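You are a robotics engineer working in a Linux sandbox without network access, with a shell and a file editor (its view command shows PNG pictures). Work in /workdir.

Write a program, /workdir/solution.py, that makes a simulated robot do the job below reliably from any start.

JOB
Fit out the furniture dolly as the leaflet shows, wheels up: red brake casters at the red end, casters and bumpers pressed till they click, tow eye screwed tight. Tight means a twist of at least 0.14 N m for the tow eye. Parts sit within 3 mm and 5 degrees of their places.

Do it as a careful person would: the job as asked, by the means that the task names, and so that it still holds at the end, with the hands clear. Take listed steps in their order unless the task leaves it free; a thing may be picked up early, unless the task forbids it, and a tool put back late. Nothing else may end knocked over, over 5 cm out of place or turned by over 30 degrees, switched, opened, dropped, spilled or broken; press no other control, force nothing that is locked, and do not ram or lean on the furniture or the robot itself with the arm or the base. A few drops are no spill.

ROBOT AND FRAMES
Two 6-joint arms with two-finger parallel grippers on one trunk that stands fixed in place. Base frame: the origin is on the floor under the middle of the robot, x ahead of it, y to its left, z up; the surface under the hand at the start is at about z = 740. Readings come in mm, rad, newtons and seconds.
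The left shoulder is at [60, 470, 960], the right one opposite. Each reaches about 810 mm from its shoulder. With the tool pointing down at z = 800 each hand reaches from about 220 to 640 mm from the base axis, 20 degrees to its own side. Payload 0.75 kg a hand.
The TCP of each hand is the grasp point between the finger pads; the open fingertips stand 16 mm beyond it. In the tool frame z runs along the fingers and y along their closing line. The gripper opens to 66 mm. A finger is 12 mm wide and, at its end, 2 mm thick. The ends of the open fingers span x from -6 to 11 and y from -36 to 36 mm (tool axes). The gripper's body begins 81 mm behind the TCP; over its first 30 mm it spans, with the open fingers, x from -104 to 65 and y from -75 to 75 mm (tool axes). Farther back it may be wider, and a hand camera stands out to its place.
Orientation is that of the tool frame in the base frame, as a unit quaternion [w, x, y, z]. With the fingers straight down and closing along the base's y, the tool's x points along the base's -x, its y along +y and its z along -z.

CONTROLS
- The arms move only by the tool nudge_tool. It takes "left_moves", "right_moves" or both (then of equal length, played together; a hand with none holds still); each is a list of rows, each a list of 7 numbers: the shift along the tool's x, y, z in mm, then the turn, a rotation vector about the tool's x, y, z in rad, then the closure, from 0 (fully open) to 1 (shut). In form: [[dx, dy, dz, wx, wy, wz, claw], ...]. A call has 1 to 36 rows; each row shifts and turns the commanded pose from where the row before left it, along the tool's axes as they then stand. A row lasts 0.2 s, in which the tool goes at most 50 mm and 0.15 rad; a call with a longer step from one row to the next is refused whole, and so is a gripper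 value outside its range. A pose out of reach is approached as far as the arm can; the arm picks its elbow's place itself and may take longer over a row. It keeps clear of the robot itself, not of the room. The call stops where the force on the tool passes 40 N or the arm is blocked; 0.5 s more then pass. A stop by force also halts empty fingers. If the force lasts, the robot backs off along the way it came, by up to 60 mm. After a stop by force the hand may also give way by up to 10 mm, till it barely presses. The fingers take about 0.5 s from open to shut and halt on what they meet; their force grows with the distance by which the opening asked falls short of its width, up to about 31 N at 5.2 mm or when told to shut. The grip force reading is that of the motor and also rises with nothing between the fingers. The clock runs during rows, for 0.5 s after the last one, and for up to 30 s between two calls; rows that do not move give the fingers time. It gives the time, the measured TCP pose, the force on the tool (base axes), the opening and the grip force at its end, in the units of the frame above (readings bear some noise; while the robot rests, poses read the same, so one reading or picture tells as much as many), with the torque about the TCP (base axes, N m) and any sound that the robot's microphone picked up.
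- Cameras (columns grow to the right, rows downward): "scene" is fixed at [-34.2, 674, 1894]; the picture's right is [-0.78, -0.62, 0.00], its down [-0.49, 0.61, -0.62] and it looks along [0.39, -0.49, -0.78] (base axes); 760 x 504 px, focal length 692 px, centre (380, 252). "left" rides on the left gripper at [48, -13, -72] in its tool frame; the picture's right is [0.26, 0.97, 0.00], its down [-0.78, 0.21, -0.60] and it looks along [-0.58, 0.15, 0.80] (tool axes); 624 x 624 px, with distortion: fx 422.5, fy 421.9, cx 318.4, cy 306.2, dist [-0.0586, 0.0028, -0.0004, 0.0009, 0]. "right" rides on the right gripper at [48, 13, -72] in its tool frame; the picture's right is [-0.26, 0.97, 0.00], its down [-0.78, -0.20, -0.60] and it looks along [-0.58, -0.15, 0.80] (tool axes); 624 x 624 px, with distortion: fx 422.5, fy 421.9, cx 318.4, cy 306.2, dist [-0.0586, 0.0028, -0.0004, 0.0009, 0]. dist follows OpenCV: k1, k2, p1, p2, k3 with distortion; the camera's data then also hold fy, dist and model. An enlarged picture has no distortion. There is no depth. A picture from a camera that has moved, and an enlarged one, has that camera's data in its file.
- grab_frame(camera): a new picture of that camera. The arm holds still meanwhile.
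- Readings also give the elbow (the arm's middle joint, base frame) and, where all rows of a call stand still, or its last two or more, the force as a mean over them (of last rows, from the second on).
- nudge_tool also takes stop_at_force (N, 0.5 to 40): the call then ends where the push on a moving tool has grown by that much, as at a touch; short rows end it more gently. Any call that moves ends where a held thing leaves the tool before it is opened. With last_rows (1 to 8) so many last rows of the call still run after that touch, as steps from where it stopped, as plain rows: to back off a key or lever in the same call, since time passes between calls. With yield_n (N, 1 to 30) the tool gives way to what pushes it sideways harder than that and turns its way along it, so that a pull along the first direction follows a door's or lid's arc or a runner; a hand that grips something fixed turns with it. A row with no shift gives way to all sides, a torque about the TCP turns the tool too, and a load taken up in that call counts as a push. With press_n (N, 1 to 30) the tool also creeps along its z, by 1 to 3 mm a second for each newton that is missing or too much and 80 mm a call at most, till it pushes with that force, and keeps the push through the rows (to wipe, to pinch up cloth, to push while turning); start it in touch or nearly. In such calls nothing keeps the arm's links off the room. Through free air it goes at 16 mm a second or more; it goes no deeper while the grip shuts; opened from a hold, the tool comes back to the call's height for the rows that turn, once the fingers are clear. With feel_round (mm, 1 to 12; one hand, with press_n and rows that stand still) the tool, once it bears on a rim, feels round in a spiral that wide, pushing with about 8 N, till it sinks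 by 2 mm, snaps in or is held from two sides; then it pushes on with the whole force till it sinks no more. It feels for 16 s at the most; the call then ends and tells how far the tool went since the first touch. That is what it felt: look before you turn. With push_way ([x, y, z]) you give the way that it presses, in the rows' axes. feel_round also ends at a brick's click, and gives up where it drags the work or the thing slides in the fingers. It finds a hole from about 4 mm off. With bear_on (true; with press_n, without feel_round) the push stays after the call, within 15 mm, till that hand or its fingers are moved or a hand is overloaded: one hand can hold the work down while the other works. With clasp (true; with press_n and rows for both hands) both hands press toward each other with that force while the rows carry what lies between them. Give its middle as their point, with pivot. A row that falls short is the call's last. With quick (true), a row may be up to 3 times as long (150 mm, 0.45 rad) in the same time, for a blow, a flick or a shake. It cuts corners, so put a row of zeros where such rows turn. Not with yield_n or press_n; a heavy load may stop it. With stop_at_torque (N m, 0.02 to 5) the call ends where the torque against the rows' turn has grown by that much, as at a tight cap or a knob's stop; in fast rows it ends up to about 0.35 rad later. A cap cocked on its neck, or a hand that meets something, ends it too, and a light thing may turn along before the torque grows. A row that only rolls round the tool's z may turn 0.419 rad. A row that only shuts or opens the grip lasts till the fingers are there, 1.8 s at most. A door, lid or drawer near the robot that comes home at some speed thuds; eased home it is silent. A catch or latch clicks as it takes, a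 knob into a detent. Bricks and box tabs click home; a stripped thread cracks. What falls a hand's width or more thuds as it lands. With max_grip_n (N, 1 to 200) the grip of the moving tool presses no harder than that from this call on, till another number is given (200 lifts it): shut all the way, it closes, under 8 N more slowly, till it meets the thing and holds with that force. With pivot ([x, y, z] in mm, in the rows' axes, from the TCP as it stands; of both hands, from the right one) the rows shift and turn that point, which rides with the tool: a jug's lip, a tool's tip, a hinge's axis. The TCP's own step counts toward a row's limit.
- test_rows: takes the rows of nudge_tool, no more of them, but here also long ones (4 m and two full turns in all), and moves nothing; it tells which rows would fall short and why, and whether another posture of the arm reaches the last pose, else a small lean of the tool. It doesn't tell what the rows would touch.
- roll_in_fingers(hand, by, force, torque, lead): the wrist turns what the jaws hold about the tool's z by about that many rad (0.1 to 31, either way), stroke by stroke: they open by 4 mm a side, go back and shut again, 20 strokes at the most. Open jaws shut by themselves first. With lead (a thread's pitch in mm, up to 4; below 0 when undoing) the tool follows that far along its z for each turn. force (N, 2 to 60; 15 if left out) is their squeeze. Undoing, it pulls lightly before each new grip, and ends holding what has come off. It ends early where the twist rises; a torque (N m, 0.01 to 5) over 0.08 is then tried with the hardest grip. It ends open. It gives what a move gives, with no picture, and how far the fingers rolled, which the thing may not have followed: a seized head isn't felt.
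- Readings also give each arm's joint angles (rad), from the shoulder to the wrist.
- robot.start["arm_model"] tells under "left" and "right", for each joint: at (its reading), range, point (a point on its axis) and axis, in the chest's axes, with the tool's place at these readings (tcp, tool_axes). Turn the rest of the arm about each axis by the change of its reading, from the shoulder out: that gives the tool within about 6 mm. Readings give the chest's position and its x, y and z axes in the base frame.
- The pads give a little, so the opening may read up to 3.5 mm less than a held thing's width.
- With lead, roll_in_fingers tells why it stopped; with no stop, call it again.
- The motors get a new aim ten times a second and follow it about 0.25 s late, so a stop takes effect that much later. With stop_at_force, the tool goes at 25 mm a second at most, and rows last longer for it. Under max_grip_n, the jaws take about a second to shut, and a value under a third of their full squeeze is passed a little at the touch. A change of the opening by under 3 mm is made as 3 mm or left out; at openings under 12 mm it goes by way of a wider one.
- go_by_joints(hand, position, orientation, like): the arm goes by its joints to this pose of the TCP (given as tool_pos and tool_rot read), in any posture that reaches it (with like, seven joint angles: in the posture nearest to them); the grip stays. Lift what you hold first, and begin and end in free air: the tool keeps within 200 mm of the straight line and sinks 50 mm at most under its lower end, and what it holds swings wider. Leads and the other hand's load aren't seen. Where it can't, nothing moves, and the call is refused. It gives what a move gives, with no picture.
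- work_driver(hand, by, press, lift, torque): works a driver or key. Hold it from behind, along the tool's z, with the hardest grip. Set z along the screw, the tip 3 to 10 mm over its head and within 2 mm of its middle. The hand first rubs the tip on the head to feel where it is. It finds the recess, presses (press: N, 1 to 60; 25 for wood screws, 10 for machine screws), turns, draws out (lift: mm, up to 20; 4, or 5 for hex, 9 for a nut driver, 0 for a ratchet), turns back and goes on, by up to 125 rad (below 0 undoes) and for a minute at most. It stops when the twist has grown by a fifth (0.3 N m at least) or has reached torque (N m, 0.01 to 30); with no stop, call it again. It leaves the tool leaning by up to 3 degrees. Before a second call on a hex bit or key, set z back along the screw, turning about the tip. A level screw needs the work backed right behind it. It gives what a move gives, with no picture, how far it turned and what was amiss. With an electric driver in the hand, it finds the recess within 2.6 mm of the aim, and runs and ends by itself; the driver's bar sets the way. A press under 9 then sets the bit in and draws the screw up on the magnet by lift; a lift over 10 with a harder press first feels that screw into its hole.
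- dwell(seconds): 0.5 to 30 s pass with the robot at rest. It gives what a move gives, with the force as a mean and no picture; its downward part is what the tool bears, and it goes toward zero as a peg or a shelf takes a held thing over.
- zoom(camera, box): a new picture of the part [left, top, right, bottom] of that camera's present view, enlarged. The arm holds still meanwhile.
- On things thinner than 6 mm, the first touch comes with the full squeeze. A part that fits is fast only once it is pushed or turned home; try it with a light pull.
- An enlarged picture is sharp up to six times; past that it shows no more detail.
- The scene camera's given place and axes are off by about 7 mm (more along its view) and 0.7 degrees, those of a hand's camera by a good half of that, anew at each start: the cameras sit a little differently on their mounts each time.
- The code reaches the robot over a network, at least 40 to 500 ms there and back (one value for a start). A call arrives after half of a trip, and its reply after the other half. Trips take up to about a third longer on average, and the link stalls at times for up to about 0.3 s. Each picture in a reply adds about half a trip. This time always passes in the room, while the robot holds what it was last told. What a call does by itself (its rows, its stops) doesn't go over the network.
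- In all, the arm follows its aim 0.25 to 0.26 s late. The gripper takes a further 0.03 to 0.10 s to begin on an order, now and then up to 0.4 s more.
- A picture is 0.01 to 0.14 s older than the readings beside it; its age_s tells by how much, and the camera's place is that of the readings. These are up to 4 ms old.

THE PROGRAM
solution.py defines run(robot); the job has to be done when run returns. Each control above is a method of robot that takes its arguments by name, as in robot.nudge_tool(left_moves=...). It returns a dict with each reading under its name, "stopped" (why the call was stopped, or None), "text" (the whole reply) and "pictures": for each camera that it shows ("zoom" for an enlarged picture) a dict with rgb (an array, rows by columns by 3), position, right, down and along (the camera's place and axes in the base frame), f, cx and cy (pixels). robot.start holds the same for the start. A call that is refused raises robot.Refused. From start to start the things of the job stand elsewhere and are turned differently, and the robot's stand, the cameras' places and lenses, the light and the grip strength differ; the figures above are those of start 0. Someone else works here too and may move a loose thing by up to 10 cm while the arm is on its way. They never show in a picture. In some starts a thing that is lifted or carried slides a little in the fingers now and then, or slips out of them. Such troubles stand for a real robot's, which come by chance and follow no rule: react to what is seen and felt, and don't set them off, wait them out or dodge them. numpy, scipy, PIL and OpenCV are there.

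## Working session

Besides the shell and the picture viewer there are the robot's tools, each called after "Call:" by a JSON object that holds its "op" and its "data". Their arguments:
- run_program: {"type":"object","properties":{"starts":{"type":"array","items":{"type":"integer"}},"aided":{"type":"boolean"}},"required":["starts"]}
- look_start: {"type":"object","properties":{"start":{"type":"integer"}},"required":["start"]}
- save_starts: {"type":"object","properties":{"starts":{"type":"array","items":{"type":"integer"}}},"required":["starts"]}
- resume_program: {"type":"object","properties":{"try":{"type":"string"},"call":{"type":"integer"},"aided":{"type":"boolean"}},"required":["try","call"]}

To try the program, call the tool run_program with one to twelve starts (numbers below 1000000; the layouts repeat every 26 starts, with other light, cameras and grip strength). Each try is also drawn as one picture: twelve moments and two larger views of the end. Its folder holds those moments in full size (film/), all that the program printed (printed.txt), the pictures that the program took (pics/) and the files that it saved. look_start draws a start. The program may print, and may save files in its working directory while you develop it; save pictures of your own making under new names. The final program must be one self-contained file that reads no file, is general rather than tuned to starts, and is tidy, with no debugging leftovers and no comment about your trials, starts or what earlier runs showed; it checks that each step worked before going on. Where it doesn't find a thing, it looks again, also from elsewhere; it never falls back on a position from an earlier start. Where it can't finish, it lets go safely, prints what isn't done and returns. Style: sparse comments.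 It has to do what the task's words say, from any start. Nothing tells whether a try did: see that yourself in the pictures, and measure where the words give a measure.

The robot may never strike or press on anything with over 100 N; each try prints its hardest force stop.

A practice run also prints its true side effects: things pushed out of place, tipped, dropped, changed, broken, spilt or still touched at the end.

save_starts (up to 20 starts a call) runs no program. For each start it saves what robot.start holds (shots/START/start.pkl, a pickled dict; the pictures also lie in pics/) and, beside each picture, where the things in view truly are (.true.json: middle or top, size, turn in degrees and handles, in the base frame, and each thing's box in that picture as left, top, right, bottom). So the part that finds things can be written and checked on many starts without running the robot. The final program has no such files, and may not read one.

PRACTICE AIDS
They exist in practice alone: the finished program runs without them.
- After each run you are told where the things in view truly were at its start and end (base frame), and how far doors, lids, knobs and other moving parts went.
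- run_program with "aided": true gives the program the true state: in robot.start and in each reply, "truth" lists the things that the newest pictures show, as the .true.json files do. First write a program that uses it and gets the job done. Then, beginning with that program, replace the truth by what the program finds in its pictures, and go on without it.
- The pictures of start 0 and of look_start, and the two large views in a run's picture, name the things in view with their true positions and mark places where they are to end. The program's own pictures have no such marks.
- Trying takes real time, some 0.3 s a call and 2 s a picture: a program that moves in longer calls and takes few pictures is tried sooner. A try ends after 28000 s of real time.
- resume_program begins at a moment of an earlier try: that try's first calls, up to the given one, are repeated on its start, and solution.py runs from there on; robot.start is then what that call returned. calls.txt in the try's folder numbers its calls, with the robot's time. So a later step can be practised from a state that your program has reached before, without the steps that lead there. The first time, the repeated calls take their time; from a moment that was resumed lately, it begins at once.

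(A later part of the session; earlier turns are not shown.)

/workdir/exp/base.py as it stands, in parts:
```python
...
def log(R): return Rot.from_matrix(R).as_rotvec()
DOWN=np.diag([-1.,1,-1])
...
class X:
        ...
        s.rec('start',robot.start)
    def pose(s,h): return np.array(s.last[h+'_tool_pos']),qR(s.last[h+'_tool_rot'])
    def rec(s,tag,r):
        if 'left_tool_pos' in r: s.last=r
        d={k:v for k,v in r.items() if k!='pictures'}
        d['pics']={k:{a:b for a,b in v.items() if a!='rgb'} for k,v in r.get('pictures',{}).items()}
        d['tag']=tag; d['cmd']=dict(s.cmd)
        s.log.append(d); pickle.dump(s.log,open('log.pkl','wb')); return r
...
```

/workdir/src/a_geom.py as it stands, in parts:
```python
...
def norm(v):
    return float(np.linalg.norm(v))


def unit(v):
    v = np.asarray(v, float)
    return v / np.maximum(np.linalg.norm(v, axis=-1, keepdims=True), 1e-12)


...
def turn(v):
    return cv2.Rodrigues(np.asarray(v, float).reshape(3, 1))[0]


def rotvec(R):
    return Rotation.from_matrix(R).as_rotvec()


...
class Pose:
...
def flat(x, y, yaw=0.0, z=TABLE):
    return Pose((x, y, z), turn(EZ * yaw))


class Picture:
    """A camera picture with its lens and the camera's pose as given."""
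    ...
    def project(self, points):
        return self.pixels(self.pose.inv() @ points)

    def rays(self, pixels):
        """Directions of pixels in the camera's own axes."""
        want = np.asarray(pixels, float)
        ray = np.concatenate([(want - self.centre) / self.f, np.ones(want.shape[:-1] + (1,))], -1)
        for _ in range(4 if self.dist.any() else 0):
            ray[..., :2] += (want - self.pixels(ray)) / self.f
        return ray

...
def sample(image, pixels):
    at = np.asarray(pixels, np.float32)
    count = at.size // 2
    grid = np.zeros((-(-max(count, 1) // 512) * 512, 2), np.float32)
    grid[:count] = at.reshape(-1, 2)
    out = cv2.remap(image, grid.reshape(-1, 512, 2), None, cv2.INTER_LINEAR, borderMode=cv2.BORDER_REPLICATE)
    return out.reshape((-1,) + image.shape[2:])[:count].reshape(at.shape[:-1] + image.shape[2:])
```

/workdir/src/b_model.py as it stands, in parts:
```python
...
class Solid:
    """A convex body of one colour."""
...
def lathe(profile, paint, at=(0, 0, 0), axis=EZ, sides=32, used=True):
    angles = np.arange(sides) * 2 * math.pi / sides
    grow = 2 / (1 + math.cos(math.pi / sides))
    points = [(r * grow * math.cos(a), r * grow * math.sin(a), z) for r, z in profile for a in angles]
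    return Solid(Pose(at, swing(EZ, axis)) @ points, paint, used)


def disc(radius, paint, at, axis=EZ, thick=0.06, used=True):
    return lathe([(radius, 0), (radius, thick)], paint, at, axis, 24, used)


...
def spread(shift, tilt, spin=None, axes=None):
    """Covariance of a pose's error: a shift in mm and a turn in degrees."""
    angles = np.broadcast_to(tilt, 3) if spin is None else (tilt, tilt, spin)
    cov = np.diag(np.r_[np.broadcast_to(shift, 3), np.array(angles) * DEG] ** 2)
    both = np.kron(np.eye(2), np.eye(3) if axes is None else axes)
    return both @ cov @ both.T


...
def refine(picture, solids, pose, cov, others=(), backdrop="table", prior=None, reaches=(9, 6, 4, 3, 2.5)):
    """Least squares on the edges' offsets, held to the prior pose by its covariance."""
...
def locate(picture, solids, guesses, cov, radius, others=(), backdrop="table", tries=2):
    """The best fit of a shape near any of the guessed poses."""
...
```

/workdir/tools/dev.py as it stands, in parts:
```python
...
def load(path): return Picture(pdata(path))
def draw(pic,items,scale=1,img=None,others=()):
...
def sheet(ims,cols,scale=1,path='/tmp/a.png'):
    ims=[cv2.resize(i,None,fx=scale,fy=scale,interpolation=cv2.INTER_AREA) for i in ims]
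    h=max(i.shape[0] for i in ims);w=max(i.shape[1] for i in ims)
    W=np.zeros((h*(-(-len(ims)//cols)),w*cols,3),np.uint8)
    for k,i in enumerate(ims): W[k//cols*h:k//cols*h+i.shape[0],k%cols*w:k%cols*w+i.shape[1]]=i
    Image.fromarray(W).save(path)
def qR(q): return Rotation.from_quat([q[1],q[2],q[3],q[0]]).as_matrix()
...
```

```bash
cd /workdir
cat > /tmp/t.py <<'E'
exec(open('/workdir/tools/dev.py').read())
ims=[]
for f in ['runs/004_start12/pics/036_left','runs/003_start12/pics/067_left','runs/004_start12/pics/057_right','runs/003_start12/pics/131_right']:
    p=load(f); im=(255*(p.rgb/255)**.5).astype(np.uint8)[130:]
    for x in range(0,624,50): im[::6,x]=(0,255,255); cv2.putText(im,str(x),(x,10),0,.3,(255,0,0))
    for y in range(150,624,50): im[y-130,::6]=(0,255,255); cv2.putText(im,str(y),(0,y-130),0,.3,(255,0,0))
    ims.append(im)
sheet(ims,2,1.2)
for h in HANDS:
    d=pickle.load(open('shots/0/start.pkl','rb')); T=Pose(d[h+'_tool_pos'],qR(d[h+'_tool_rot'])).inv()@Picture(d['pictures'][h]).given; print(T.p,T.R.T.round(3).tolist())
E
python3 /tmp/t.py
```

```text
[ 47.79 -13.51 -73.52] [[0.255, 0.967, 0.002], [-0.776, 0.205, -0.596], [-0.577, 0.151, 0.803]]
[ 48.04  11.27 -72.43] [[-0.257, 0.967, 0.001], [-0.774, -0.205, -0.599], [-0.579, -0.155, 0.8]]
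```

View /tmp/a.png

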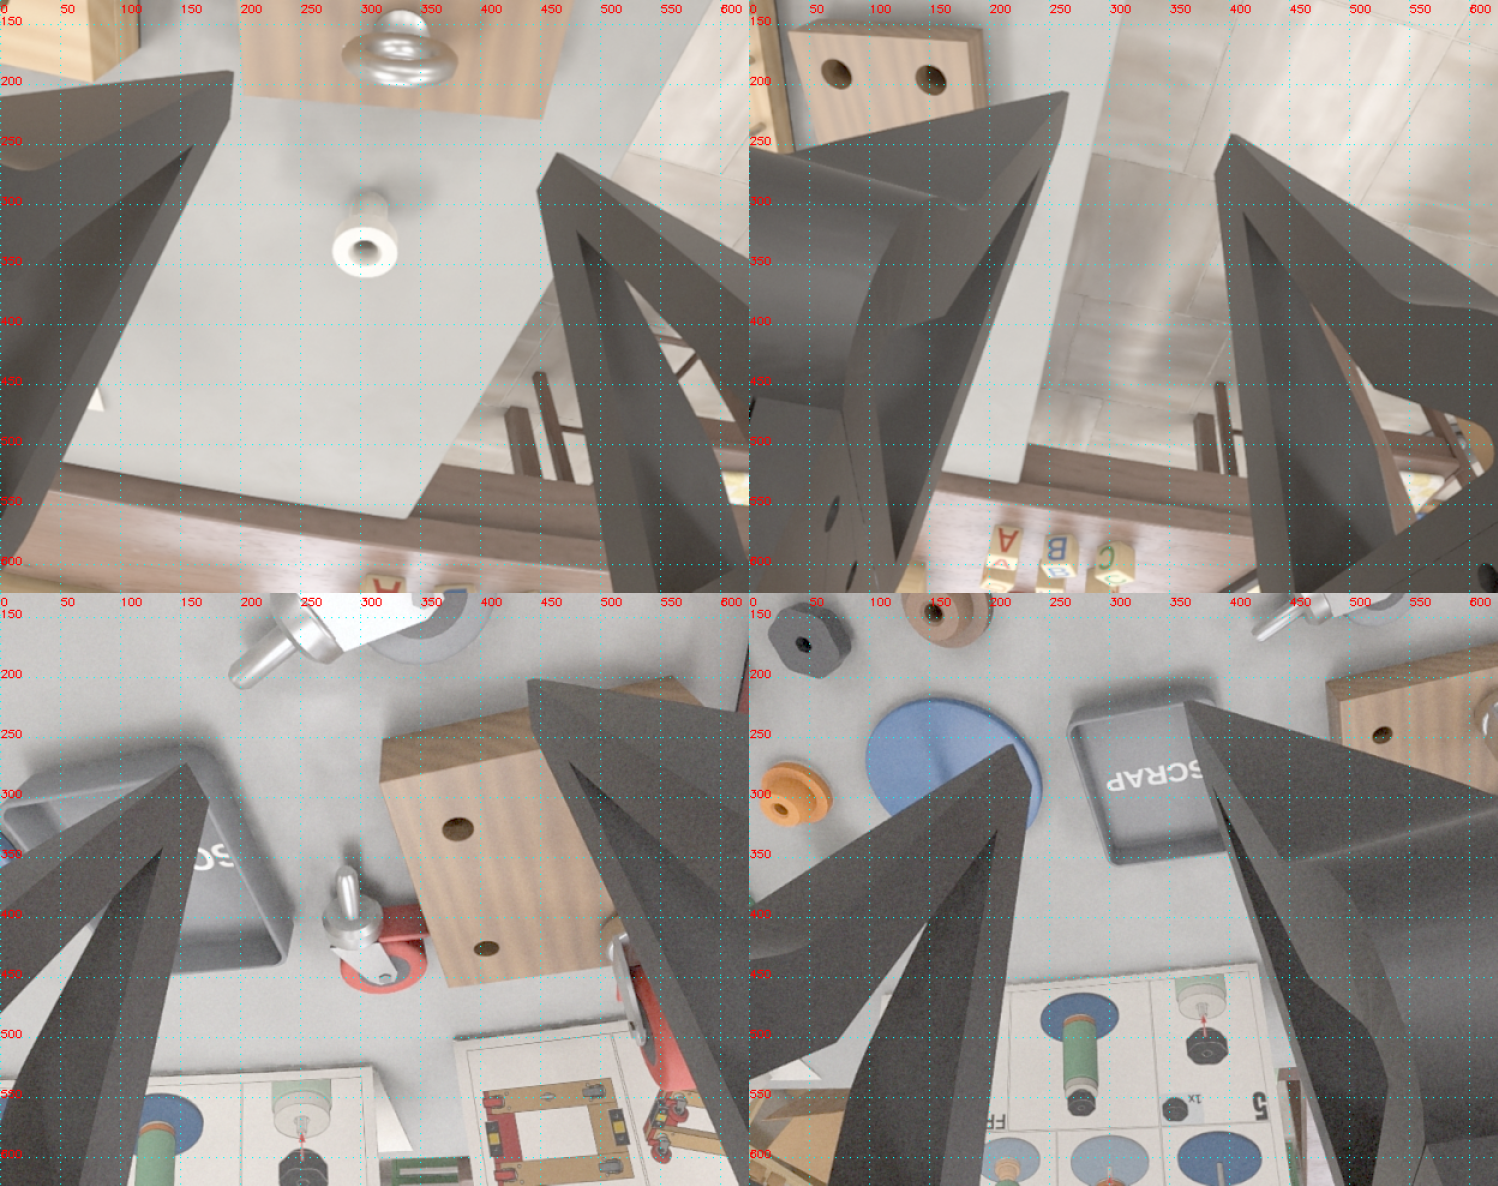

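```bash
cd /workdir; cat > /tmp/t.py <<'E'
exec(open('/workdir/tools/dev.py').read())
L=pickle.load(open('runs/003_start12/log.pkl','rb'))
def mount(d,h): return Pose(d[h+'_tool_pos'],qR(d[h+'_tool_rot'])).inv()@Picture({**(d.get('pictures') or d['pics'])[h],'rgb':np.zeros((2,2,3))}).given
cor={'left':Pose((-1.25,-.4,-2.25),turn(vec(.13,-.29,-.15)*DEG)),'right':Pose((4.76,-3.56,2.64),turn(vec(.21,-.21,-.28)*DEG))}
p=load('runs/004_start12/pics/036_left'); p.pose=mount(L[0],'left')@cor['left']
def ony(uv,y):
    r=p.rays(np.array(uv,float))@p.pose.R.T; return p.pose.p+r*((y-p.pose.p[1])/r[:,1])[:,None]
print(ony([(463,257),(447,288),(510,600),(624,348)],33)); print(ony([(193,190),(193,228),(0,560),(0,210)],-33))
def fingers(w,g):
    S=[]
    for s in(-1,1):
        pts=[(g['x1'],0,16),(g['x0'],0,16),(g['x1'],g['t'],16),(g['x0'],g['t'],16),(g['X1'],0,-36),(g['X0'],0,-36),(g['X1o'],g['T'],-36),(g['X0'],g['T'],-36)]
        S.append(Solid([(x,s*(w/2+g['dy']+y),z) for x,y,z in pts],'finger'))
    return S
g=dict(x1=5,x0=-5,t=2,X1=17,X0=-17,X1o=17,T=14,dy=0)
V=[]
for h in HANDS:
    logs=[L[i-1] for i,d in enumerate(L) if d['tag']=='pic '+h]
    for f,d in list(zip(sorted(glob.glob(f'runs/003_start12/pics/*_{h}.png'))[1:],logs))[9:13]:
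        p=load(f);p.pose=mount(L[0],h)@cor[h];V.append((p,d[h+'_grip_width']))
sheet([draw(p,[(fingers(w,g),Pose())],img=(255*(p.rgb/255)**.5).astype(np.uint8)) for p,w in V],4,.62)
E
python3 /tmp/t.py
```

```text
[[  8.97  33.    14.42]
 [ -0.29  33.    14.17]
 [-13.27  33.   -51.88]
 [ 25.15  33.   -35.79]]
[[  7.03 -33.    18.96]
 [ -5.3  -33.    23.5 ]
 [ -0.74 -33.   -58.5 ]
 [ 32.06 -33.   -47.32]]
```

View /tmp/a.png

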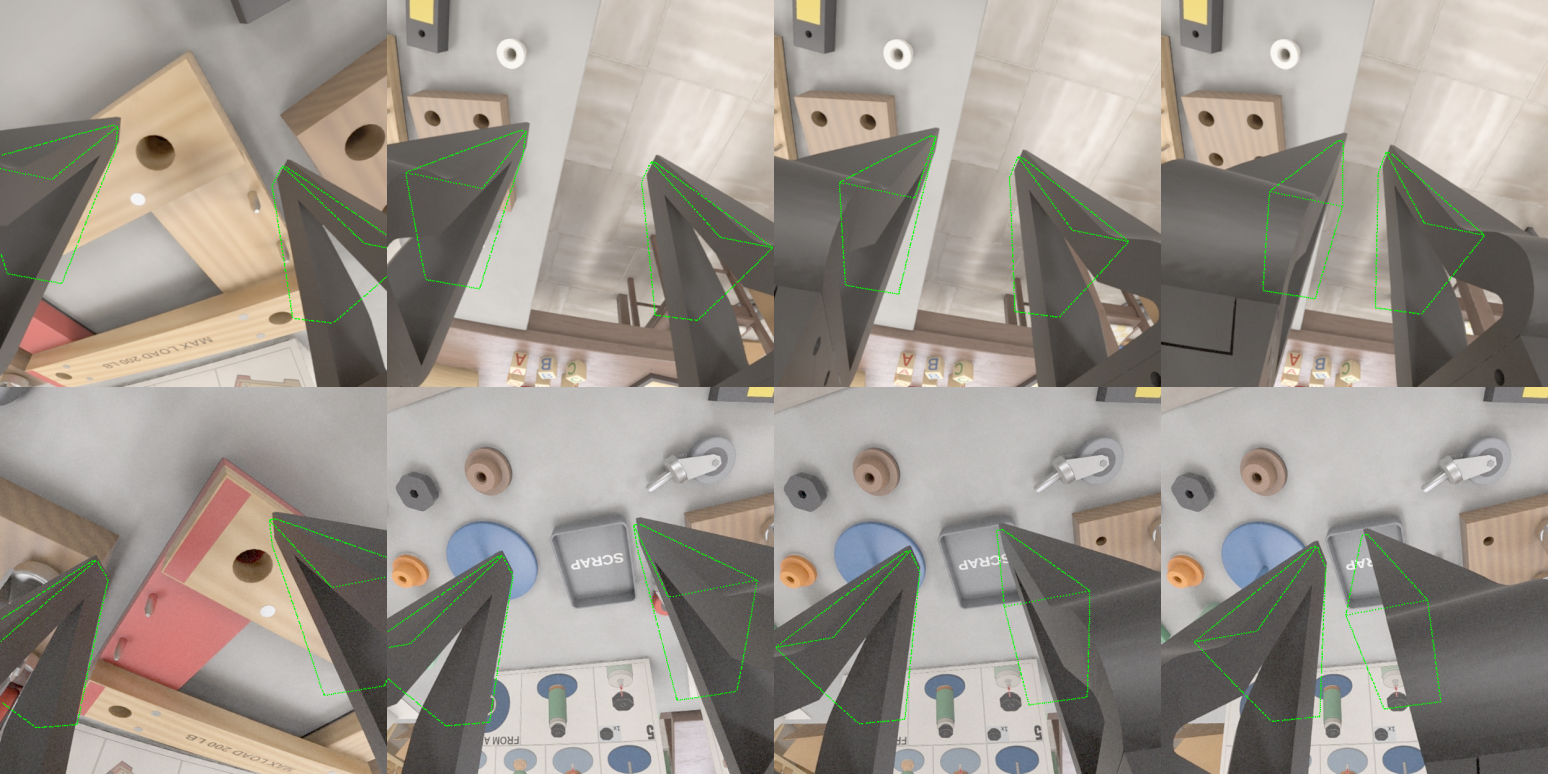

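```bash
cd /workdir; cat > /tmp/t.py <<'E'
exec(open('/workdir/tools/dev.py').read())
from scipy.optimize import least_squares
from scipy.sparse import lil_matrix
L=pickle.load(open('runs/003_start12/log.pkl','rb'))
def mount(d,h): return Pose(d[h+'_tool_pos'],qR(d[h+'_tool_rot'])).inv()@Picture({**(d.get('pictures') or d['pics'])[h],'rgb':np.zeros((2,2,3))}).given
cor={'left':vec(-1.25,-.4,-2.25,.13,-.29,-.15),'right':vec(4.76,-3.56,2.64,.21,-.21,-.28)}
V=[];K={}
for h in HANDS:
    logs=[L[i-1] for i,d in enumerate(L) if d['tag']=='pic '+h]
    for f,d in list(zip(sorted(glob.glob(f'runs/003_start12/pics/*_{h}.png'))[1:],logs))[9:13]:
        V.append((load(f),d[h+'_grip_width'],K.setdefault((12,h),len(K)),mount(L[0],h)))
for s in range(12):
    d=pickle.load(open(f'shots/{s}/start.pkl','rb'))
    for h in HANDS: V.append((Picture(d['pictures'][h]),d[h+'_grip_width'],K.setdefault((s,h),len(K)),mount(d,h)))
# x1,x0,ztip,ytip,t, X1,Y1, X0,Y0, X1o,T, x1o
g0=vec(7,-3,16,0,2,20,1,-11,1,20,20,7)
def verts(g,w,s):
    pts=[(g[0],g[3],g[2]),(g[1],g[3],g[2]),(g[11],g[3]+g[4],g[2]),(g[1],g[3]+g[4],g[2]),(g[5],g[6],-36),(g[7],g[8],-36),(g[9],g[10],-36),(g[7],g[10],-36)]
    return np.array([(x,s*(w/2+y),z) for x,y,z in pts])
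def shape(g,w): return [Solid(verts(g,w,s),'finger') for s in(-1,1)]
def cam(m,x): return m@Pose(x[:3],turn(x[3:]*DEG))
X=np.zeros((len(K),6));X[0]=cor['left'];X[1]=cor['right'];g=g0.copy()
def undist(p,uv): return p.rays(uv)[:,:2]*422
def sd(p,c,g,w,s,pts):
    v=c.inv()@verts(g,w,s); v=v[:,:2]/v[:,2:]*422; e=ConvexHull(v).equations
    return (pts@e[:,:2].T+e[:,2]).max(1)
for it,tol in enumerate((25,12,6,3,2)):
    D=[]
    for p,w,k,m in V:
        c=cam(m,X[k]);p.pose=c
        if it==0 and k>1:
            f=locate(p,shape(g,w),[Pose()],spread(4,.4),40,backdrop='table'); c2=f.pose.inv()@c; d=m.inv()@c2; X[k]=np.r_[d.p,rotvec(d.R)/DEG]; c=p.pose=c2
        gr=cv2.GaussianBlur(p.rgb.max(2),(0,0),.7); 
        gx=cv2.Sobel(gr,5,1,0)/8;gy=cv2.Sobel(gr,5,0,1)/8;mag=np.hypot(gx,gy)
        E=cv2.Canny(gr.astype(np.uint8),40,100,L2gradient=True)>0; E&=ndimage.minimum_filter(gr,7)<60; E&=ndimage.maximum_filter(gr,7)>90
        yy,xx=np.nonzero(E);uv=np.c_[xx,yy].astype(float);n=unit(np.c_[gx[E],gy[E]])
        a,b,cc=[sample(mag,uv+t*n) for t in(-1,0,1)];uv+=n*np.clip(.5*(cc-a)/(2*b-a-cc+1e-6),-1,1)[:,None]
        for s in(-1,1):
            tip=p.project(vec(3,s*w/2,16)); pts=undist(p,uv); d=sd(p,c,g,w,s,pts); d2=sd(p,c,g,w,s,undist(p,uv+n))
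            sel=(np.abs(d)<tol)&(np.linalg.norm(uv-tip,axis=1)<(170 if w>45 else 110))&(d2-d>.75)
            D.append((p,w,k,m,s,pts[sel][::2]))
    def res(x):
        g=x[:12];Y=x[12:].reshape(-1,6);pr=Y/[4,4,4,.4,.4,.4];pr[0]=(Y[0]-cor['left'])/[1,1,2,.2,.2,.2];pr[1]=(Y[1]-cor['right'])/[1.5,1.5,3,.2,.2,.2]
        return np.concatenate([sd(p,cam(m,Y[k]),g,w,s,pts) for p,w,k,m,s,pts in D]+[pr.ravel()*2,(g-g0)*[.1,.1,5,1,2,.1,.1,.1,.1,.1,.1,.1]])
    x=np.r_[g,X.ravel()];S=lil_matrix((len(res(x)),len(x)),dtype=int);S[:,:12]=1;r=0
    for p,w,k,m,s,pts in D: S[r:r+len(pts),12+6*k:18+6*k]=1;r+=len(pts)
    for i in range(X.size): S[r+i,12+i]=1
    sol=least_squares(res,x,jac_sparsity=S,loss='soft_l1',f_scale=max(1,tol/6),max_nfev=25,x_scale='jac');g=sol.x[:12];X=sol.x[12:].reshape(-1,6)
    print(g,np.median(np.abs(sol.fun[:r])))
print(X[:2],X.mean(0),X.std(0))
ims=[]
for p,w,k,m in V[1:3]+V[4:6]+V[8:12]:
    p.pose=cam(m,X[k]); ims.append(draw(p,[(shape(g,w),Pose())],img=(255*(p.rgb/255)**.5).astype(np.uint8)))
sheet(ims,4,.62)
E
time python3 /tmp/t.py
```

```text
[  7.29  -2.89  20.57  -0.02   2.08  24.03   2.58 -22.99   5.44  18.57  26.15   6.97] 0.2073688046106099
[  7.2   -2.86  20.48  -0.07   1.94  23.98   2.69 -23.27   5.57  18.26  27.01   7.06] 0.15767906413477562
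[  6.84  -3.19  21.02  -0.09   1.91  23.6    3.15 -23.64   5.54  18.05  27.12   6.72] 0.11619968732540542
[  8.4   -1.66  15.97  -0.06   1.91  23.03   5.37 -19.97   4.93  18.85  24.22   8.26] 0.09247476227956497
[  8.43  -1.62  15.97  -0.07   1.9   22.66   7.22 -19.89   4.9   18.86  24.25   8.3 ] 0.09007820532823985
[[-2.3  -0.06 -2.45  0.35 -0.23 -0.13]
 [ 3.22 -4.37  2.41  0.22 -0.2  -0.02]] [-0.28 -0.32  0.2   0.01  0.14 -0.16] [2.61 2.2  4.06 0.17 0.86 0.64]
real	0m19.956s
user	0m31.614s
sys	0m0.699s
```

View /tmp/a.png

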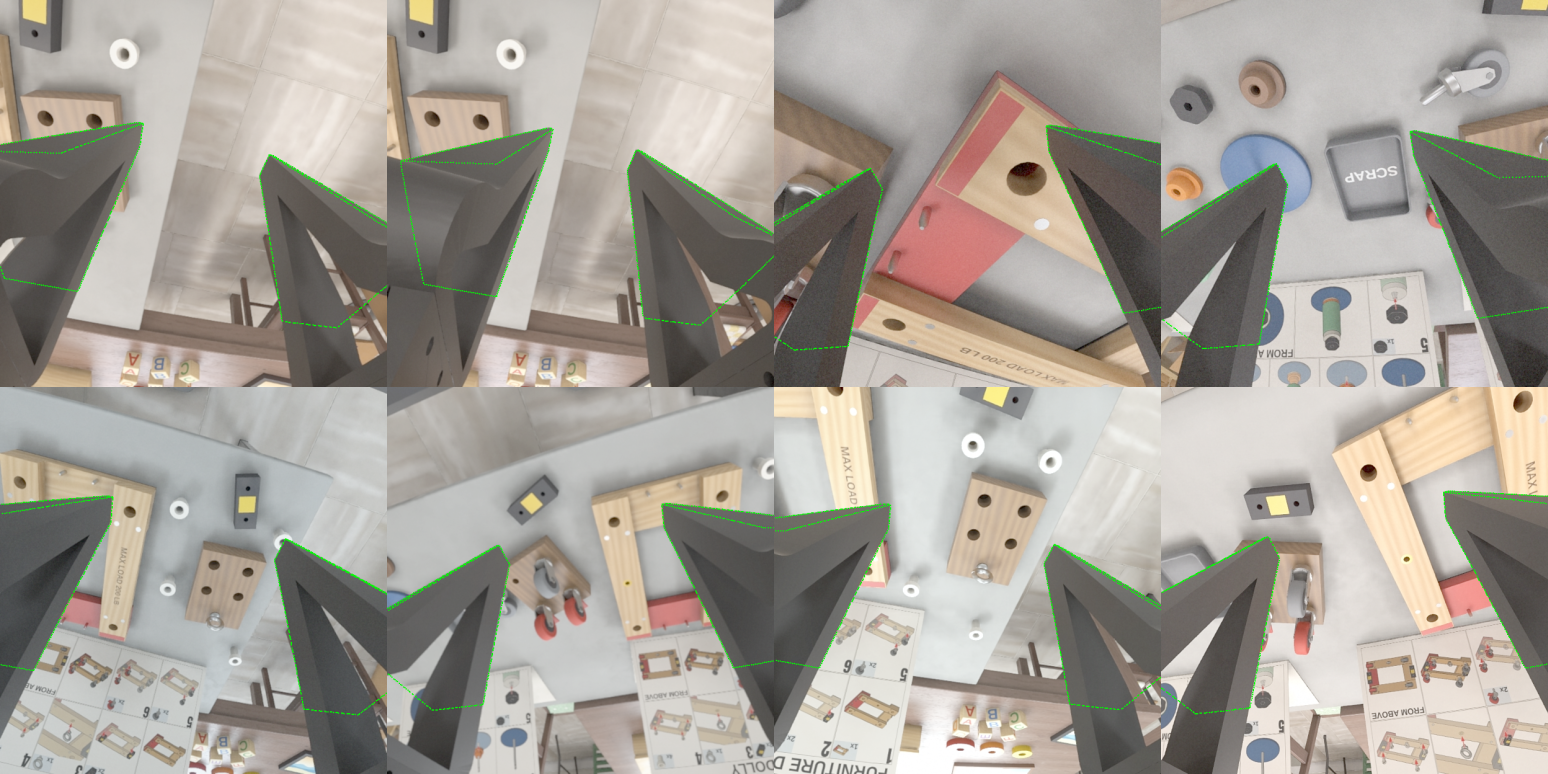

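```bash
cd /workdir
cat > /tmp/t.py <<'E'
exec(open('/workdir/tools/dev.py').read())
from scipy.optimize import least_squares
import matplotlib
E
cat > /tmp/t.py <<'E'
exec(open('/workdir/tools/dev.py').read())
from scipy.optimize import least_squares
def fk(m,q):
    R=np.array(m['tool_axes']).T;p=np.array(m['tcp'])
    for j in range(6,-1,-1):
        a=np.array(m['axis'][j]);
        if not a.any(): continue
        Q=turn(unit(a)*(q[j]-m['at'][j])); o=np.array(m['point'][j]); R=Q@R;p=o+Q@(p-o)
    return Pose(p+[0,0,960],R)
def ik(m,P,q0):
    return least_squares(lambda q:gap(fk(m,np.insert(q,2,0)),P)*[1,1,1,200,200,200],np.delete(q0,2)).x
for h in HANDS:
  rows=[]
  for run in('003','004'):
    L=pickle.load(open(f'runs/{run}_start12/log.pkl','rb'));M=L[0]['arm_model'];prev=None
    for d in L:
        if d['tag']!='go': continue
        q0=np.array(d[h+'_joint angles']);qc=ik(M[h],Pose(*d['cmd'][h]),q0);q=np.delete(q0,2)
        if prev is not None and np.abs(qc-prev).max()>1e-5 and np.abs(qc-q).max()<.06:
            T=fk(M[h],q0);J=np.array([gap(fk(M[h],np.insert(q+1e-5*e,2,0)),T)/1e-5 for e in np.eye(6)])
            tau=J[:,:3]@d[h+'_contact_force']/1000+J[:,3:]@d[h+'_torque']
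            rows.append([*(q-qc)*1000,*tau,*(qc-prev),np.hypot(T.p[0]-60,abs(T.p[1])-470)/1000,q[1]])
        prev=qc
  A=np.array(rows)
  for j in range(6):
    Xm=np.c_[A[:,6+j],np.ones(len(A)),A[:,18],np.sin(A[:,19])];c=np.linalg.lstsq(Xm,A[:,j],rcond=None)[0]
    up=A[:,12+j]>.04;dn=A[:,12+j]<-.04
    print(h,j,'e=',c,'res',np.std(A[:,j]-Xm@c).round(2),'e sd',A[:,j].std().round(1),'| up tau %.2f+-%.2f dn %.2f+-%.2f'%(A[up,6+j].mean(),A[up,6+j].std(),A[dn,6+j].mean(),A[dn,6+j].std()),'| e up %.1f+-%.1f dn %.1f+-%.1f'%(A[up,j].mean(),A[up,j].std(),A[dn,j].mean(),A[dn,j].std()))
  sel=np.abs(A[:,13])>.04
  if h=='left':print(A[sel][:,[18,13,1,7,14,2,8]])
E
python3 /tmp/t.py
```

```text
left 0 e= [  4.4    4.42 -22.23  11.84] res 2.54 e sd 3.0 | up tau -0.11+-0.21 dn 0.23+-0.22 | e up -4.1+-2.9 dn 1.1+-2.1
left 1 e= [  5.49  30.19 -80.7   34.43] res 16.52 e sd 18.4 | up tau -0.50+-1.56 dn 0.56+-0.90 | e up -12.5+-3.4 dn 23.3+-8.2
left 2 e= [  2.69  -2.87  18.99 -12.12] res 4.92 e sd 8.3 | up tau -2.14+-1.06 dn 3.33+-1.43 | e up -6.4+-5.2 dn 10.7+-5.0
left 3 e= [ -0.8   -8.4   60.08 -32.83] res 4.6 e sd 5.9 | up tau 0.02+-0.17 dn 0.00+-0.17 | e up 9.9+-6.7 dn 10.6+-6.0
left 4 e= [ -0.9    4.93 -29.35  17.68] res 5.19 e sd 5.8 | up tau 0.54+-2.06 dn -0.80+-1.09 | e up -5.6+-5.8 dn 4.0+-3.1
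left 5 e= [55.6  -8.77  3.65 10.98] res 3.84 e sd 5.2 | up tau -0.00+-0.04 dn 0.02+-0.02 | e up -8.4+-4.5 dn 1.4+-3.7
[[  0.49   0.73  -8.51   1.59  -0.8    4.02   4.46]
 [  0.5    0.15  -7.27   1.66  -0.24   7.25   4.34]
 [  0.49  -0.11  34.96  -0.27   0.35  -8.52  -4.2 ]
 [  0.54   0.21 -10.4    2.18  -0.38   6.28   4.83]
 [  0.5   -0.13  34.99  -0.52   0.35 -12.51  -4.22]
 [  0.5   -0.13  30.85   0.35   0.26  -6.17  -2.88]
 [  0.64   0.36  -9.59   2.51  -0.71   4.19   5.01]
 [  0.45  -0.29  31.45   0.     0.67  -5.43  -3.66]
 [  0.28  -0.75  17.68   0.75   0.41   7.39  -0.95]
 [  0.32   0.24 -10.89  -1.21   0.1   -5.99  -1.16]
 [  0.32   0.14  -8.3   -1.24   0.08  -8.94  -1.23]
 [  0.27  -0.35  15.05  -0.15   0.16  -1.71  -2.93]
 [  0.27   0.22 -18.72  -1.63   0.1   -1.25  -1.68]
 [  0.28  -0.09   9.89   1.59  -0.26  12.45   1.5 ]
 [  0.29   0.19 -14.5   -1.35   0.1   -6.65  -1.5 ]
 [  0.31  -0.11  19.13   1.86  -0.19  10.99   1.45]
 [  0.32   0.23 -11.42  -1.39   0.11 -12.57  -1.18]
 [  0.35  -0.11  21.54   2.26  -0.27  10.51   1.45]
 [  0.36   0.15 -12.77  -1.42   0.09  -5.84  -1.17]
 [  0.32  -0.27  21.79   0.99   0.07  -5.41  -1.14]
 [  0.32   0.19 -10.31  -1.43   0.1   -9.65  -1.55]
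 [  0.29  -0.25  14.57   1.52  -0.03  12.24   0.52]
 [  0.3    0.21 -18.02  -1.25   0.1   -7.4   -1.12]
 [  0.36   0.24 -15.58  -2.08   0.1   -8.06  -1.76]
 [  0.5    0.23 -15.62   1.31  -0.83  18.11   4.05]
 [  0.51   0.04  -8.95  -2.13   0.05  -8.32  -1.95]
 [  0.44  -0.34  33.95  -0.57   0.45 -13.58  -3.73]
 [  0.44   0.08  -9.75  -1.74   0.06  -4.58  -1.12]
 [  0.47   0.1  -14.09   1.02  -0.36  15.59   3.86]
 [  0.47   0.06 -14.78  -1.79   0.06   3.44  -1.67]
 [  0.44  -0.24  24.61   0.06   0.24  -1.66  -3.49]
 [  0.44   0.08 -16.29  -1.58   0.06  -2.66  -1.59]
 [  0.5    0.22 -17.61   1.23  -0.56  19.1    4.12]
 [  0.51   0.07 -10.07  -1.85   0.08  -9.06  -1.52]
 [  0.28  -0.9   15.68  -0.06   0.71  -7.61  -2.95]]
right 0 e= [  3.69   5.84 -15.26   6.61] res 2.95 e sd 3.2 | up tau -0.27+-0.22 dn 0.10+-0.27 | e up -1.2+-1.6 dn 2.9+-4.2
right 1 e= [  3.92  37.64 -96.51  38.23] res 15.61 e sd 16.9 | up tau 0.02+-1.50 dn 0.52+-0.87 | e up -9.3+-4.7 dn 22.2+-11.8
right 2 e= [  2.63  -2.35  18.53 -19.8 ] res 4.96 e sd 8.2 | up tau -1.77+-1.58 dn 2.98+-1.13 | e up -7.1+-9.3 dn 4.8+-6.6
right 3 e= [ -5.86   4.73  16.67 -12.06] res 4.22 e sd 4.6 | up tau 0.00+-0.12 dn 0.00+-0.13 | e up 7.7+-6.5 dn 8.5+-2.5
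right 4 e= [-0.9  -6.18 19.74  0.54] res 4.61 e sd 5.0 | up tau 1.14+-1.91 dn -0.86+-1.30 | e up 0.1+-6.2 dn 5.8+-4.3
right 5 e= [ 86.99   5.98 -30.14  16.42] res 4.4 e sd 5.9 | up tau -0.01+-0.03 dn 0.02+-0.03 | e up -6.3+-3.7 dn 1.4+-5.1
```

```bash
cd /workdir; python3 - <<'E'
s=open('/tmp/t.py').read()
s=s.replace("tau=J[:,:3]@d[h+'_contact_force']/1000+J[:,3:]@d[h+'_torque']","F=np.array(d[h+'_contact_force']);tau=J[:,:3]@F/1000+J[:,3:]@(SG*np.array(d[h+'_torque'])+np.cross(-.1997*T.R[:,2],F))")
s=s.replace("  if h=='left':print","  if 0:print").replace("for h in HANDS:","for h,SG in (('left',0),('left',1),('right',1)):")
open('/tmp/t.py','w').write(s)
E
python3 /tmp/t.py
```

```text
left 0 e= [  4.6    3.92 -20.57  11.38] res 2.5 e sd 3.0 | up tau -0.17+-0.16 dn 0.21+-0.26 | e up -4.1+-2.9 dn 1.1+-2.1
left 1 e= [ 10.35   0.57 -10.23  16.81] res 4.32 e sd 18.4 | up tau -1.37+-0.22 dn 2.20+-0.31 | e up -12.5+-3.4 dn 23.3+-8.2
left 2 e= [  5.59  -6.71  27.08 -13.81] res 4.45 e sd 8.3 | up tau -1.12+-0.50 dn 1.58+-0.14 | e up -6.4+-5.2 dn 10.7+-5.0
left 3 e= [-251.44   -8.27   59.63  -32.66] res 4.6 e sd 5.9 | up tau 0.00+-0.00 dn -0.00+-0.00 | e up 9.9+-6.7 dn 10.6+-6.0
left 4 e= [4678.57   11.77  -46.85   22.77] res 4.94 e sd 5.8 | up tau -0.00+-0.00 dn 0.00+-0.00 | e up -5.6+-5.8 dn 4.0+-3.1
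left 5 e= [-1205.21    -7.14    -0.51    12.22] res 4.25 e sd 5.2 | up tau -0.00+-0.00 dn -0.00+-0.00 | e up -8.4+-4.5 dn 1.4+-3.7
left 0 e= [  4.07   3.73 -19.92  11.21] res 2.57 e sd 3.0 | up tau -0.17+-0.16 dn 0.19+-0.27 | e up -4.1+-2.9 dn 1.1+-2.1
left 1 e= [10.89 -7.89 16.9   7.57] res 3.57 e sd 18.4 | up tau -1.28+-0.23 dn 2.16+-0.45 | e up -12.5+-3.4 dn 23.3+-8.2
left 2 e= [  6.89  -8.5   34.54 -17.28] res 4.25 e sd 8.3 | up tau -0.95+-0.35 dn 1.30+-0.14 | e up -6.4+-5.2 dn 10.7+-5.0
left 3 e= [ -1.43  -8.16  59.38 -32.63] res 4.6 e sd 5.9 | up tau -0.02+-0.06 dn 0.06+-0.01 | e up 9.9+-6.7 dn 10.6+-6.0
left 4 e= [15.69 -2.43 -1.76  7.27] res 3.58 e sd 5.8 | up tau -0.28+-0.03 dn 0.28+-0.04 | e up -5.6+-5.8 dn 4.0+-3.1
left 5 e= [55.51 -8.75  3.57 11.02] res 3.84 e sd 5.2 | up tau -0.00+-0.04 dn 0.02+-0.02 | e up -8.4+-4.5 dn 1.4+-3.7
right 0 e= [  3.04   7.63 -20.54   7.66] res 3.01 e sd 3.2 | up tau -0.20+-0.18 dn 0.10+-0.24 | e up -1.2+-1.6 dn 2.9+-4.2
right 1 e= [10.36 -1.86 -1.33 16.38] res 4.31 e sd 16.9 | up tau -1.24+-0.28 dn 1.91+-0.87 | e up -9.3+-4.7 dn 22.2+-11.8
right 2 e= [  6.42 -10.73  41.3  -25.76] res 5.3 e sd 8.2 | up tau -0.58+-0.64 dn 0.94+-0.38 | e up -7.1+-9.3 dn 4.8+-6.6
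right 3 e= [-20.57   4.83  15.12 -11.24] res 4.06 e sd 4.6 | up tau -0.07+-0.02 dn -0.00+-0.06 | e up 7.7+-6.5 dn 8.5+-2.5
right 4 e= [15.5  -9.94 31.01 -2.11] res 3.64 e sd 5.0 | up tau -0.21+-0.04 dn 0.14+-0.17 | e up 0.1+-6.2 dn 5.8+-4.3
right 5 e= [ 86.95   5.79 -29.6   16.32] res 4.4 e sd 5.9 | up tau -0.01+-0.03 dn 0.02+-0.03 | e up -6.3+-3.7 dn 1.4+-5.1
```

```bash
cd /workdir
cat > src/c_parts.py <<'E'


# ---------------------------------------------------------------- the things, in their own axes (mm)

RAIL_TOP, BAR_TOP, BLOCK_TOP = 40.0, 21.5, 34.0
SOCKETS = [vec(x, y, RAIL_TOP) for x in (-125, 125) for y in (-82.5, 82.5)]
INSERT = vec(0, -82.5, RAIL_TOP)
PIN_X, PIN_Y = 152.0, 24.0


def frame_shape(g={}):
    RT=g.get('rt',RAIL_TOP); BT=g.get('bt',BAR_TOP); up=vec(0,0,RT-RAIL_TOP)
    solids = [disc(8, "brass", INSERT+up, used=False), disc(4.15, "hole", INSERT+up, thick=0.12)]
    for side in (-1, 1):
        solids += [box((-160, 160), (55 * side, 110 * side), (BT, RT), "wood"),
                   box((90 * side, 160 * side), (-110, 110), (g.get('pad',2), BT), "red" if side > 0 else "wood"),
                   box((91 * side, 159 * side), (-109, 109), (0, g.get('pad',2)), "void", used=False),
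                   box((147.5, 159), (56.5 * side, 108.5 * side), (RT, RT + 0.06), "red")]
        for end in (-1, 1):
            solids += [disc(4, "screw", (101 * end, y * side, RT), thick=0.5) for y in (65.5, 99.5)]
            solids.append(lathe([(g.get('pr',3), 0), (g.get('pr',3), g.get('ph',15)-4), (1.5, g.get('ph',15))], "steel", (g.get('px',PIN_X) * end, PIN_Y * side, BT), sides=12))
    return solids + [disc(9.25, "hole", socket+up) for socket in SOCKETS]


def bushing_shape(g):
    return [lathe([(g['R'], 0), (g['R'], g['h'])], "white"), disc(g['b'], "bore", (0, 0, g['h'])),
            lathe([(g['r'] - g['c'], g['h']-38), (g['r'], g['h']-38 + g['ch']), (g['r'], 0)], "white")]


def bumper_shape(g):
    return [box((-17, 17), (-40, 40), (0, g['h']), "black"), box((-g['lx'], g['lx']), (-g['ly'], g['ly']), (g['h'], g['h'] + 0.3), "yellow"),
            *[disc(g['r'], "void", (g['hx'], y, g['h'])) for y in (-PIN_Y, PIN_Y)]]


def caster_shape(paint, g):
    axle, w, f = vec(12, 0, g['az']), g['w'], g['f']
    tread = [(25 - f, -w), (25 - f * .3, -w + f * .3), (25, f - w), (25, w - f), (25 - f * .3, w - f * .3), (25 - f, w)]
    plate = [(g['b0'], g['ch']), (g['b1'], g['ch'])] + [(12 + g['pr'] * math.cos(a * DEG), g['az'] + g['pr'] * math.sin(a * DEG)) for a in (0, 45, 90, 135, 180)]
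    solids = [lathe(tread, paint, axle, EY), lathe([(g['hub'], -w - 0.2), (g['hub'], w + 0.2)], "hub", axle, EY),
              lathe([(16 - g['cc'], 0), (16, g['cc']), (16, g['ch'] - g['cc']), (16 - g['cc'], g['ch'])], "steel"),
              lathe([(g['sr'] - 1.8, -30), (g['sr'], -27), (g['sr'], 0)], "steel", sides=16)]
    solids += [Solid([(x, side * y, z) for x, z in plate for y in (g['py'] - 2, g['py'])], "steel") for side in (-1, 1)]
    if paint == "red":
        solids.append(box((12, g['pex']), (-g['pey'], g['pey']), (g['pz0'], g['pz1']), "red"))
    return solids


def eye_shape(g):
    solids = [lathe([(g['cr'], 0), (g['cr'], g['ch'])], "steel"), lathe([(g['sr']-1, -11), (g['sr'], -10), (g['sr'], 0)], "steel", sides=16)]
    ring = [[((g['R'] + g['r'] * math.cos(b)) * math.cos(a), g['r'] * math.sin(b), g['z'] + (g['R'] + g['r'] * math.cos(b)) * math.sin(a))
             for b in np.arange(12) * math.pi / 6] for a in np.arange(21) * math.pi / 10]
    return solids + [Solid(a + b, "steel") for a, b in zip(ring, ring[1:])]


def block_shape(half, holes):
    return [box((-half[0], half[0]), (-half[1], half[1]), (0, BLOCK_TOP), "block"),
            *[disc(r, "hole", (x, y, BLOCK_TOP)) for x, y, r in holes]]


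def finger_shapes(opening):
    wedge = [(8.4, -0.07, 16), (-1.6, -0.07, 16), (8.3, 1.85, 16), (-1.6, 1.85, 16),
             (22.7, 7.2, -36), (-19.9, 4.9, -36), (18.9, 24.25, -36), (-19.9, 24.25, -36)]
    return [Solid([(x, side * (opening / 2 + y), z) for x, y, z in wedge], "finger") for side in (-1, 1)]


FRAME = frame_shape()
E
cat > /tmp/t.py <<'E'
exec(open('/workdir/tools/dev.py').read())
P='runs/004_start12/pics/'
gb=dict(R=14,h=10,b=6,r=9,c=1.5,ch=3); gm=dict(h=26,lx=13,ly=13,r=3.5,hx=0)
gc=dict(az=43,w=9,f=2.5,b0=-13,b1=13,ch=12,pr=8,hub=15,cc=2,sr=5,py=13,pex=40,pey=10,pz0=13,pz1=17)
ge=dict(cr=10,ch=3,sr=4,R=15,r=4,z=21)
def lying(x,y,z,yaw,tilt,side):
    return Pose((x,y,z),turn(EZ*yaw*DEG)@turn(EX*side*tilt*DEG))@Pose((0,0,-10))
BB=lambda g:block_shape((55,80),[(x*g['x'],y,9.5) for x in(-1,1) for y in(g['y0'],g['y1'])]+[(0,55,4.5)])
gk=dict(x=28,y0=-52,y1=0)
CB=block_shape((60,70),[(x,y,5.5) for x in(-35,35) for y in(-45,45)])
V={k:[] for k in('bush','bump','grey','red','eye','bb','cb')};ims=[]
def go(k,f,S,pose,others=(),rad=50,cov=spread(8,4),show=True):
    p=load(P+f)
    if 'zoom' not in f:
        p.hidden=cv2.dilate(cv2.morphologyEx((p.rgb.max(2)<(40 if k=='bump' else 50)).astype(np.uint8),cv2.MORPH_OPEN,np.ones((31,31),np.uint8)),np.ones((9,9),np.uint8))>0
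        if k=='bump':p.hidden[:]=0
    fit=locate(p,S,[pose],cov,rad,others,backdrop='block' if k=='eye' else 'table',tries=3);fit=refine(p,S,fit.pose,cov,others,prior=pose)
    print(k,f,'%.2f %d'%(fit.score,fit.count),gap(fit.pose,pose)/[1,1,1,DEG,DEG,DEG]);V[k].append([p,fit.pose,others])
    if show:
        c=p.project(fit.pose@np.mean([s.centre for s in S],0));k=2 if 'zoom' not in f else 1; im=draw(p,[(S,fit.pose)],k);c=np.clip(c*k,200,p.size*k-200).astype(int);ims.append(im[c[1]-200:c[1]+200,c[0]-200:c[0]+200])
    return p,fit.pose
for f in('006','010','014','018'): go('bush',f+'_left',bushing_shape(gb),flat(331,312,0,768),show=f in('010','018'))
go('bush','122_zoom',bushing_shape(gb),flat(617,281,0,768),rad=80)
for f in('021','025','029','032'): go('bump',f+'_left',bumper_shape(gm),flat(309,214,-92*DEG),show=f in('025',))
for f in('010_left','018_left','021_left','040_left','044_left','048_left','122_zoom'):
    p,B=go('bb',f,BB(gk),flat(472,263,-80*DEG),show=False,rad=70)
    if f[:3] in('040','044','048','122'): go('eye',f,eye_shape(ge),B@Pose((0,55,34)),[(BB(gk),B)],rad=6,cov=spread(1,1),show=f[:3] in('044','122'))
for f in('057_right','061_right','065_right','069_right','119_zoom'): go('grey',f,caster_shape('grey',gc),lying(371,-307,756,25,93,-1),rad=80,show=f[:3] in('119','065'))
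for f in('077_right','084_right','120_zoom'): go('red',f,caster_shape('red',gc),lying(531,-322,754,82,91,1),rad=80,show=f[:3] in('120',))
for f in('091_right','095_right','121_zoom'): go('grey',f,caster_shape('grey',gc),flat(456,-202,4*DEG,774),rad=70,show=f[:3] in('121','091'))
for f in('106_right','109_right','113_right','121_zoom'): go('red',f,caster_shape('red',gc),flat(546,-196,4*DEG,774)@Pose((-9.5,0,0)),rad=70,show=f[:3] in('121',))
sheet(ims,4)
pickle.dump({k:[(v[0],v[1],v[2]) for v in vs] for k,vs in V.items()},open('/tmp/V.pkl','wb'))
E
python3 /tmp/t.py
```

```text
bush 006_left 0.80 89 [ 3.78  0.95 -0.57  0.09 -1.46 -0.22]
bush 010_left 0.74 68 [ 2.03 -3.08  2.27  0.12 -4.9   0.03]
bush 014_left 0.69 60 [ 4.69 -0.86 -0.8  -2.47 -1.14 -0.15]
bush 018_left 0.84 113 [ 4.06 -1.82 -1.28  0.18 -2.37  0.08]
bush 122_zoom 0.71 66 [ 7.21 -5.91  0.29  3.28 -1.08 -0.27]
bump 021_left 0.69 239 [ 4.26 -0.84 -1.89  0.38 -0.09 -0.05]
bump 025_left 0.79 228 [ 5.88 -5.69 -3.51  1.14 -2.7   0.31]
bump 029_left 0.79 231 [ 6.55 -3.82 -1.54 -0.42 -2.19 -0.26]
bump 032_left 0.71 352 [ 2.7  -2.23 -1.78 -1.12 -1.54 -0.35]
bb 010_left 0.60 164 [ 5.64 -2.61  4.51 -0.21 -1.78 -0.29]
bb 018_left 0.54 218 [ 6.24 -1.23  1.92  0.36 -2.03 -0.19]
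bb 021_left 0.65 244 [ 4.44  0.17  4.28  0.44 -1.94  0.06]
bb 040_left 0.53 218 [ 6.1   0.89  0.03  0.73 -1.64  0.27]
eye 040_left 0.25 27 [ 1.13  0.2   0.89 -0.2   0.13  0.03]
bb 044_left 0.67 264 [ 7.78 -0.27 -4.04  0.58 -0.97  0.27]
eye 044_left 0.42 34 [-0.26  0.07 -0.23  0.19 -0.83  0.11]
bb 048_left 0.50 221 [ 7.29  1.18 -2.41  0.7  -1.14  0.28]
eye 048_left 0.28 31 [ 0.76 -0.66  0.89  0.07  0.43 -0.16]
bb 122_zoom 0.63 363 [ 6.88 -6.03 -0.34 -0.24 -0.44 -0.37]
eye 122_zoom 0.41 46 [ 0.07 -0.62 -0.76  0.47 -0.56 -0.37]
grey 057_right 0.47 105 [ 2.28  3.21  0.96  2.71 -3.96 -0.42]
grey 061_right 0.47 117 [ 3.78  3.69  1.87  3.32 -3.94 -1.06]
grey 065_right 0.78 145 [ 3.16  5.7   6.85  0.74 -0.09 -6.05]
grey 069_right 0.67 140 [-11.07   4.28   2.31   1.55   0.18  -5.35]
grey 119_zoom 0.71 245 [ 2.85 -6.56  0.07 -0.3  -0.02 -3.4 ]
red 077_right 0.76 179 [ 2.47 -8.65  4.14 -3.36 -1.06  0.96]
red 084_right 0.85 187 [ 7.78 -5.45  8.95 -3.65  0.93  0.82]
red 120_zoom 0.74 324 [  6.5  -18.24   0.9   -6.67   0.58   3.15]
grey 091_right 0.34 34 [12.85 24.94  1.12  0.54  3.6   1.64]
grey 095_right 0.62 98 [ 8.2   8.14 10.44  2.81  2.85 -2.74]
grey 121_zoom 0.57 141 [ 3.72 -4.72 -0.3  -0.6   2.83 -0.28]
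red 106_right 0.83 159 [ 1.39  4.55  4.7   3.07 -0.17 -2.19]
red 109_right 0.82 164 [ 6.62  7.15 11.56  2.46  4.25 -2.83]
red 113_right 0.84 157 [ 5.16  2.21 10.82  2.02  4.61 -2.33]
red 121_zoom 0.78 237 [ 2.25 -5.42  0.99 -1.02  4.43 -0.72]
```

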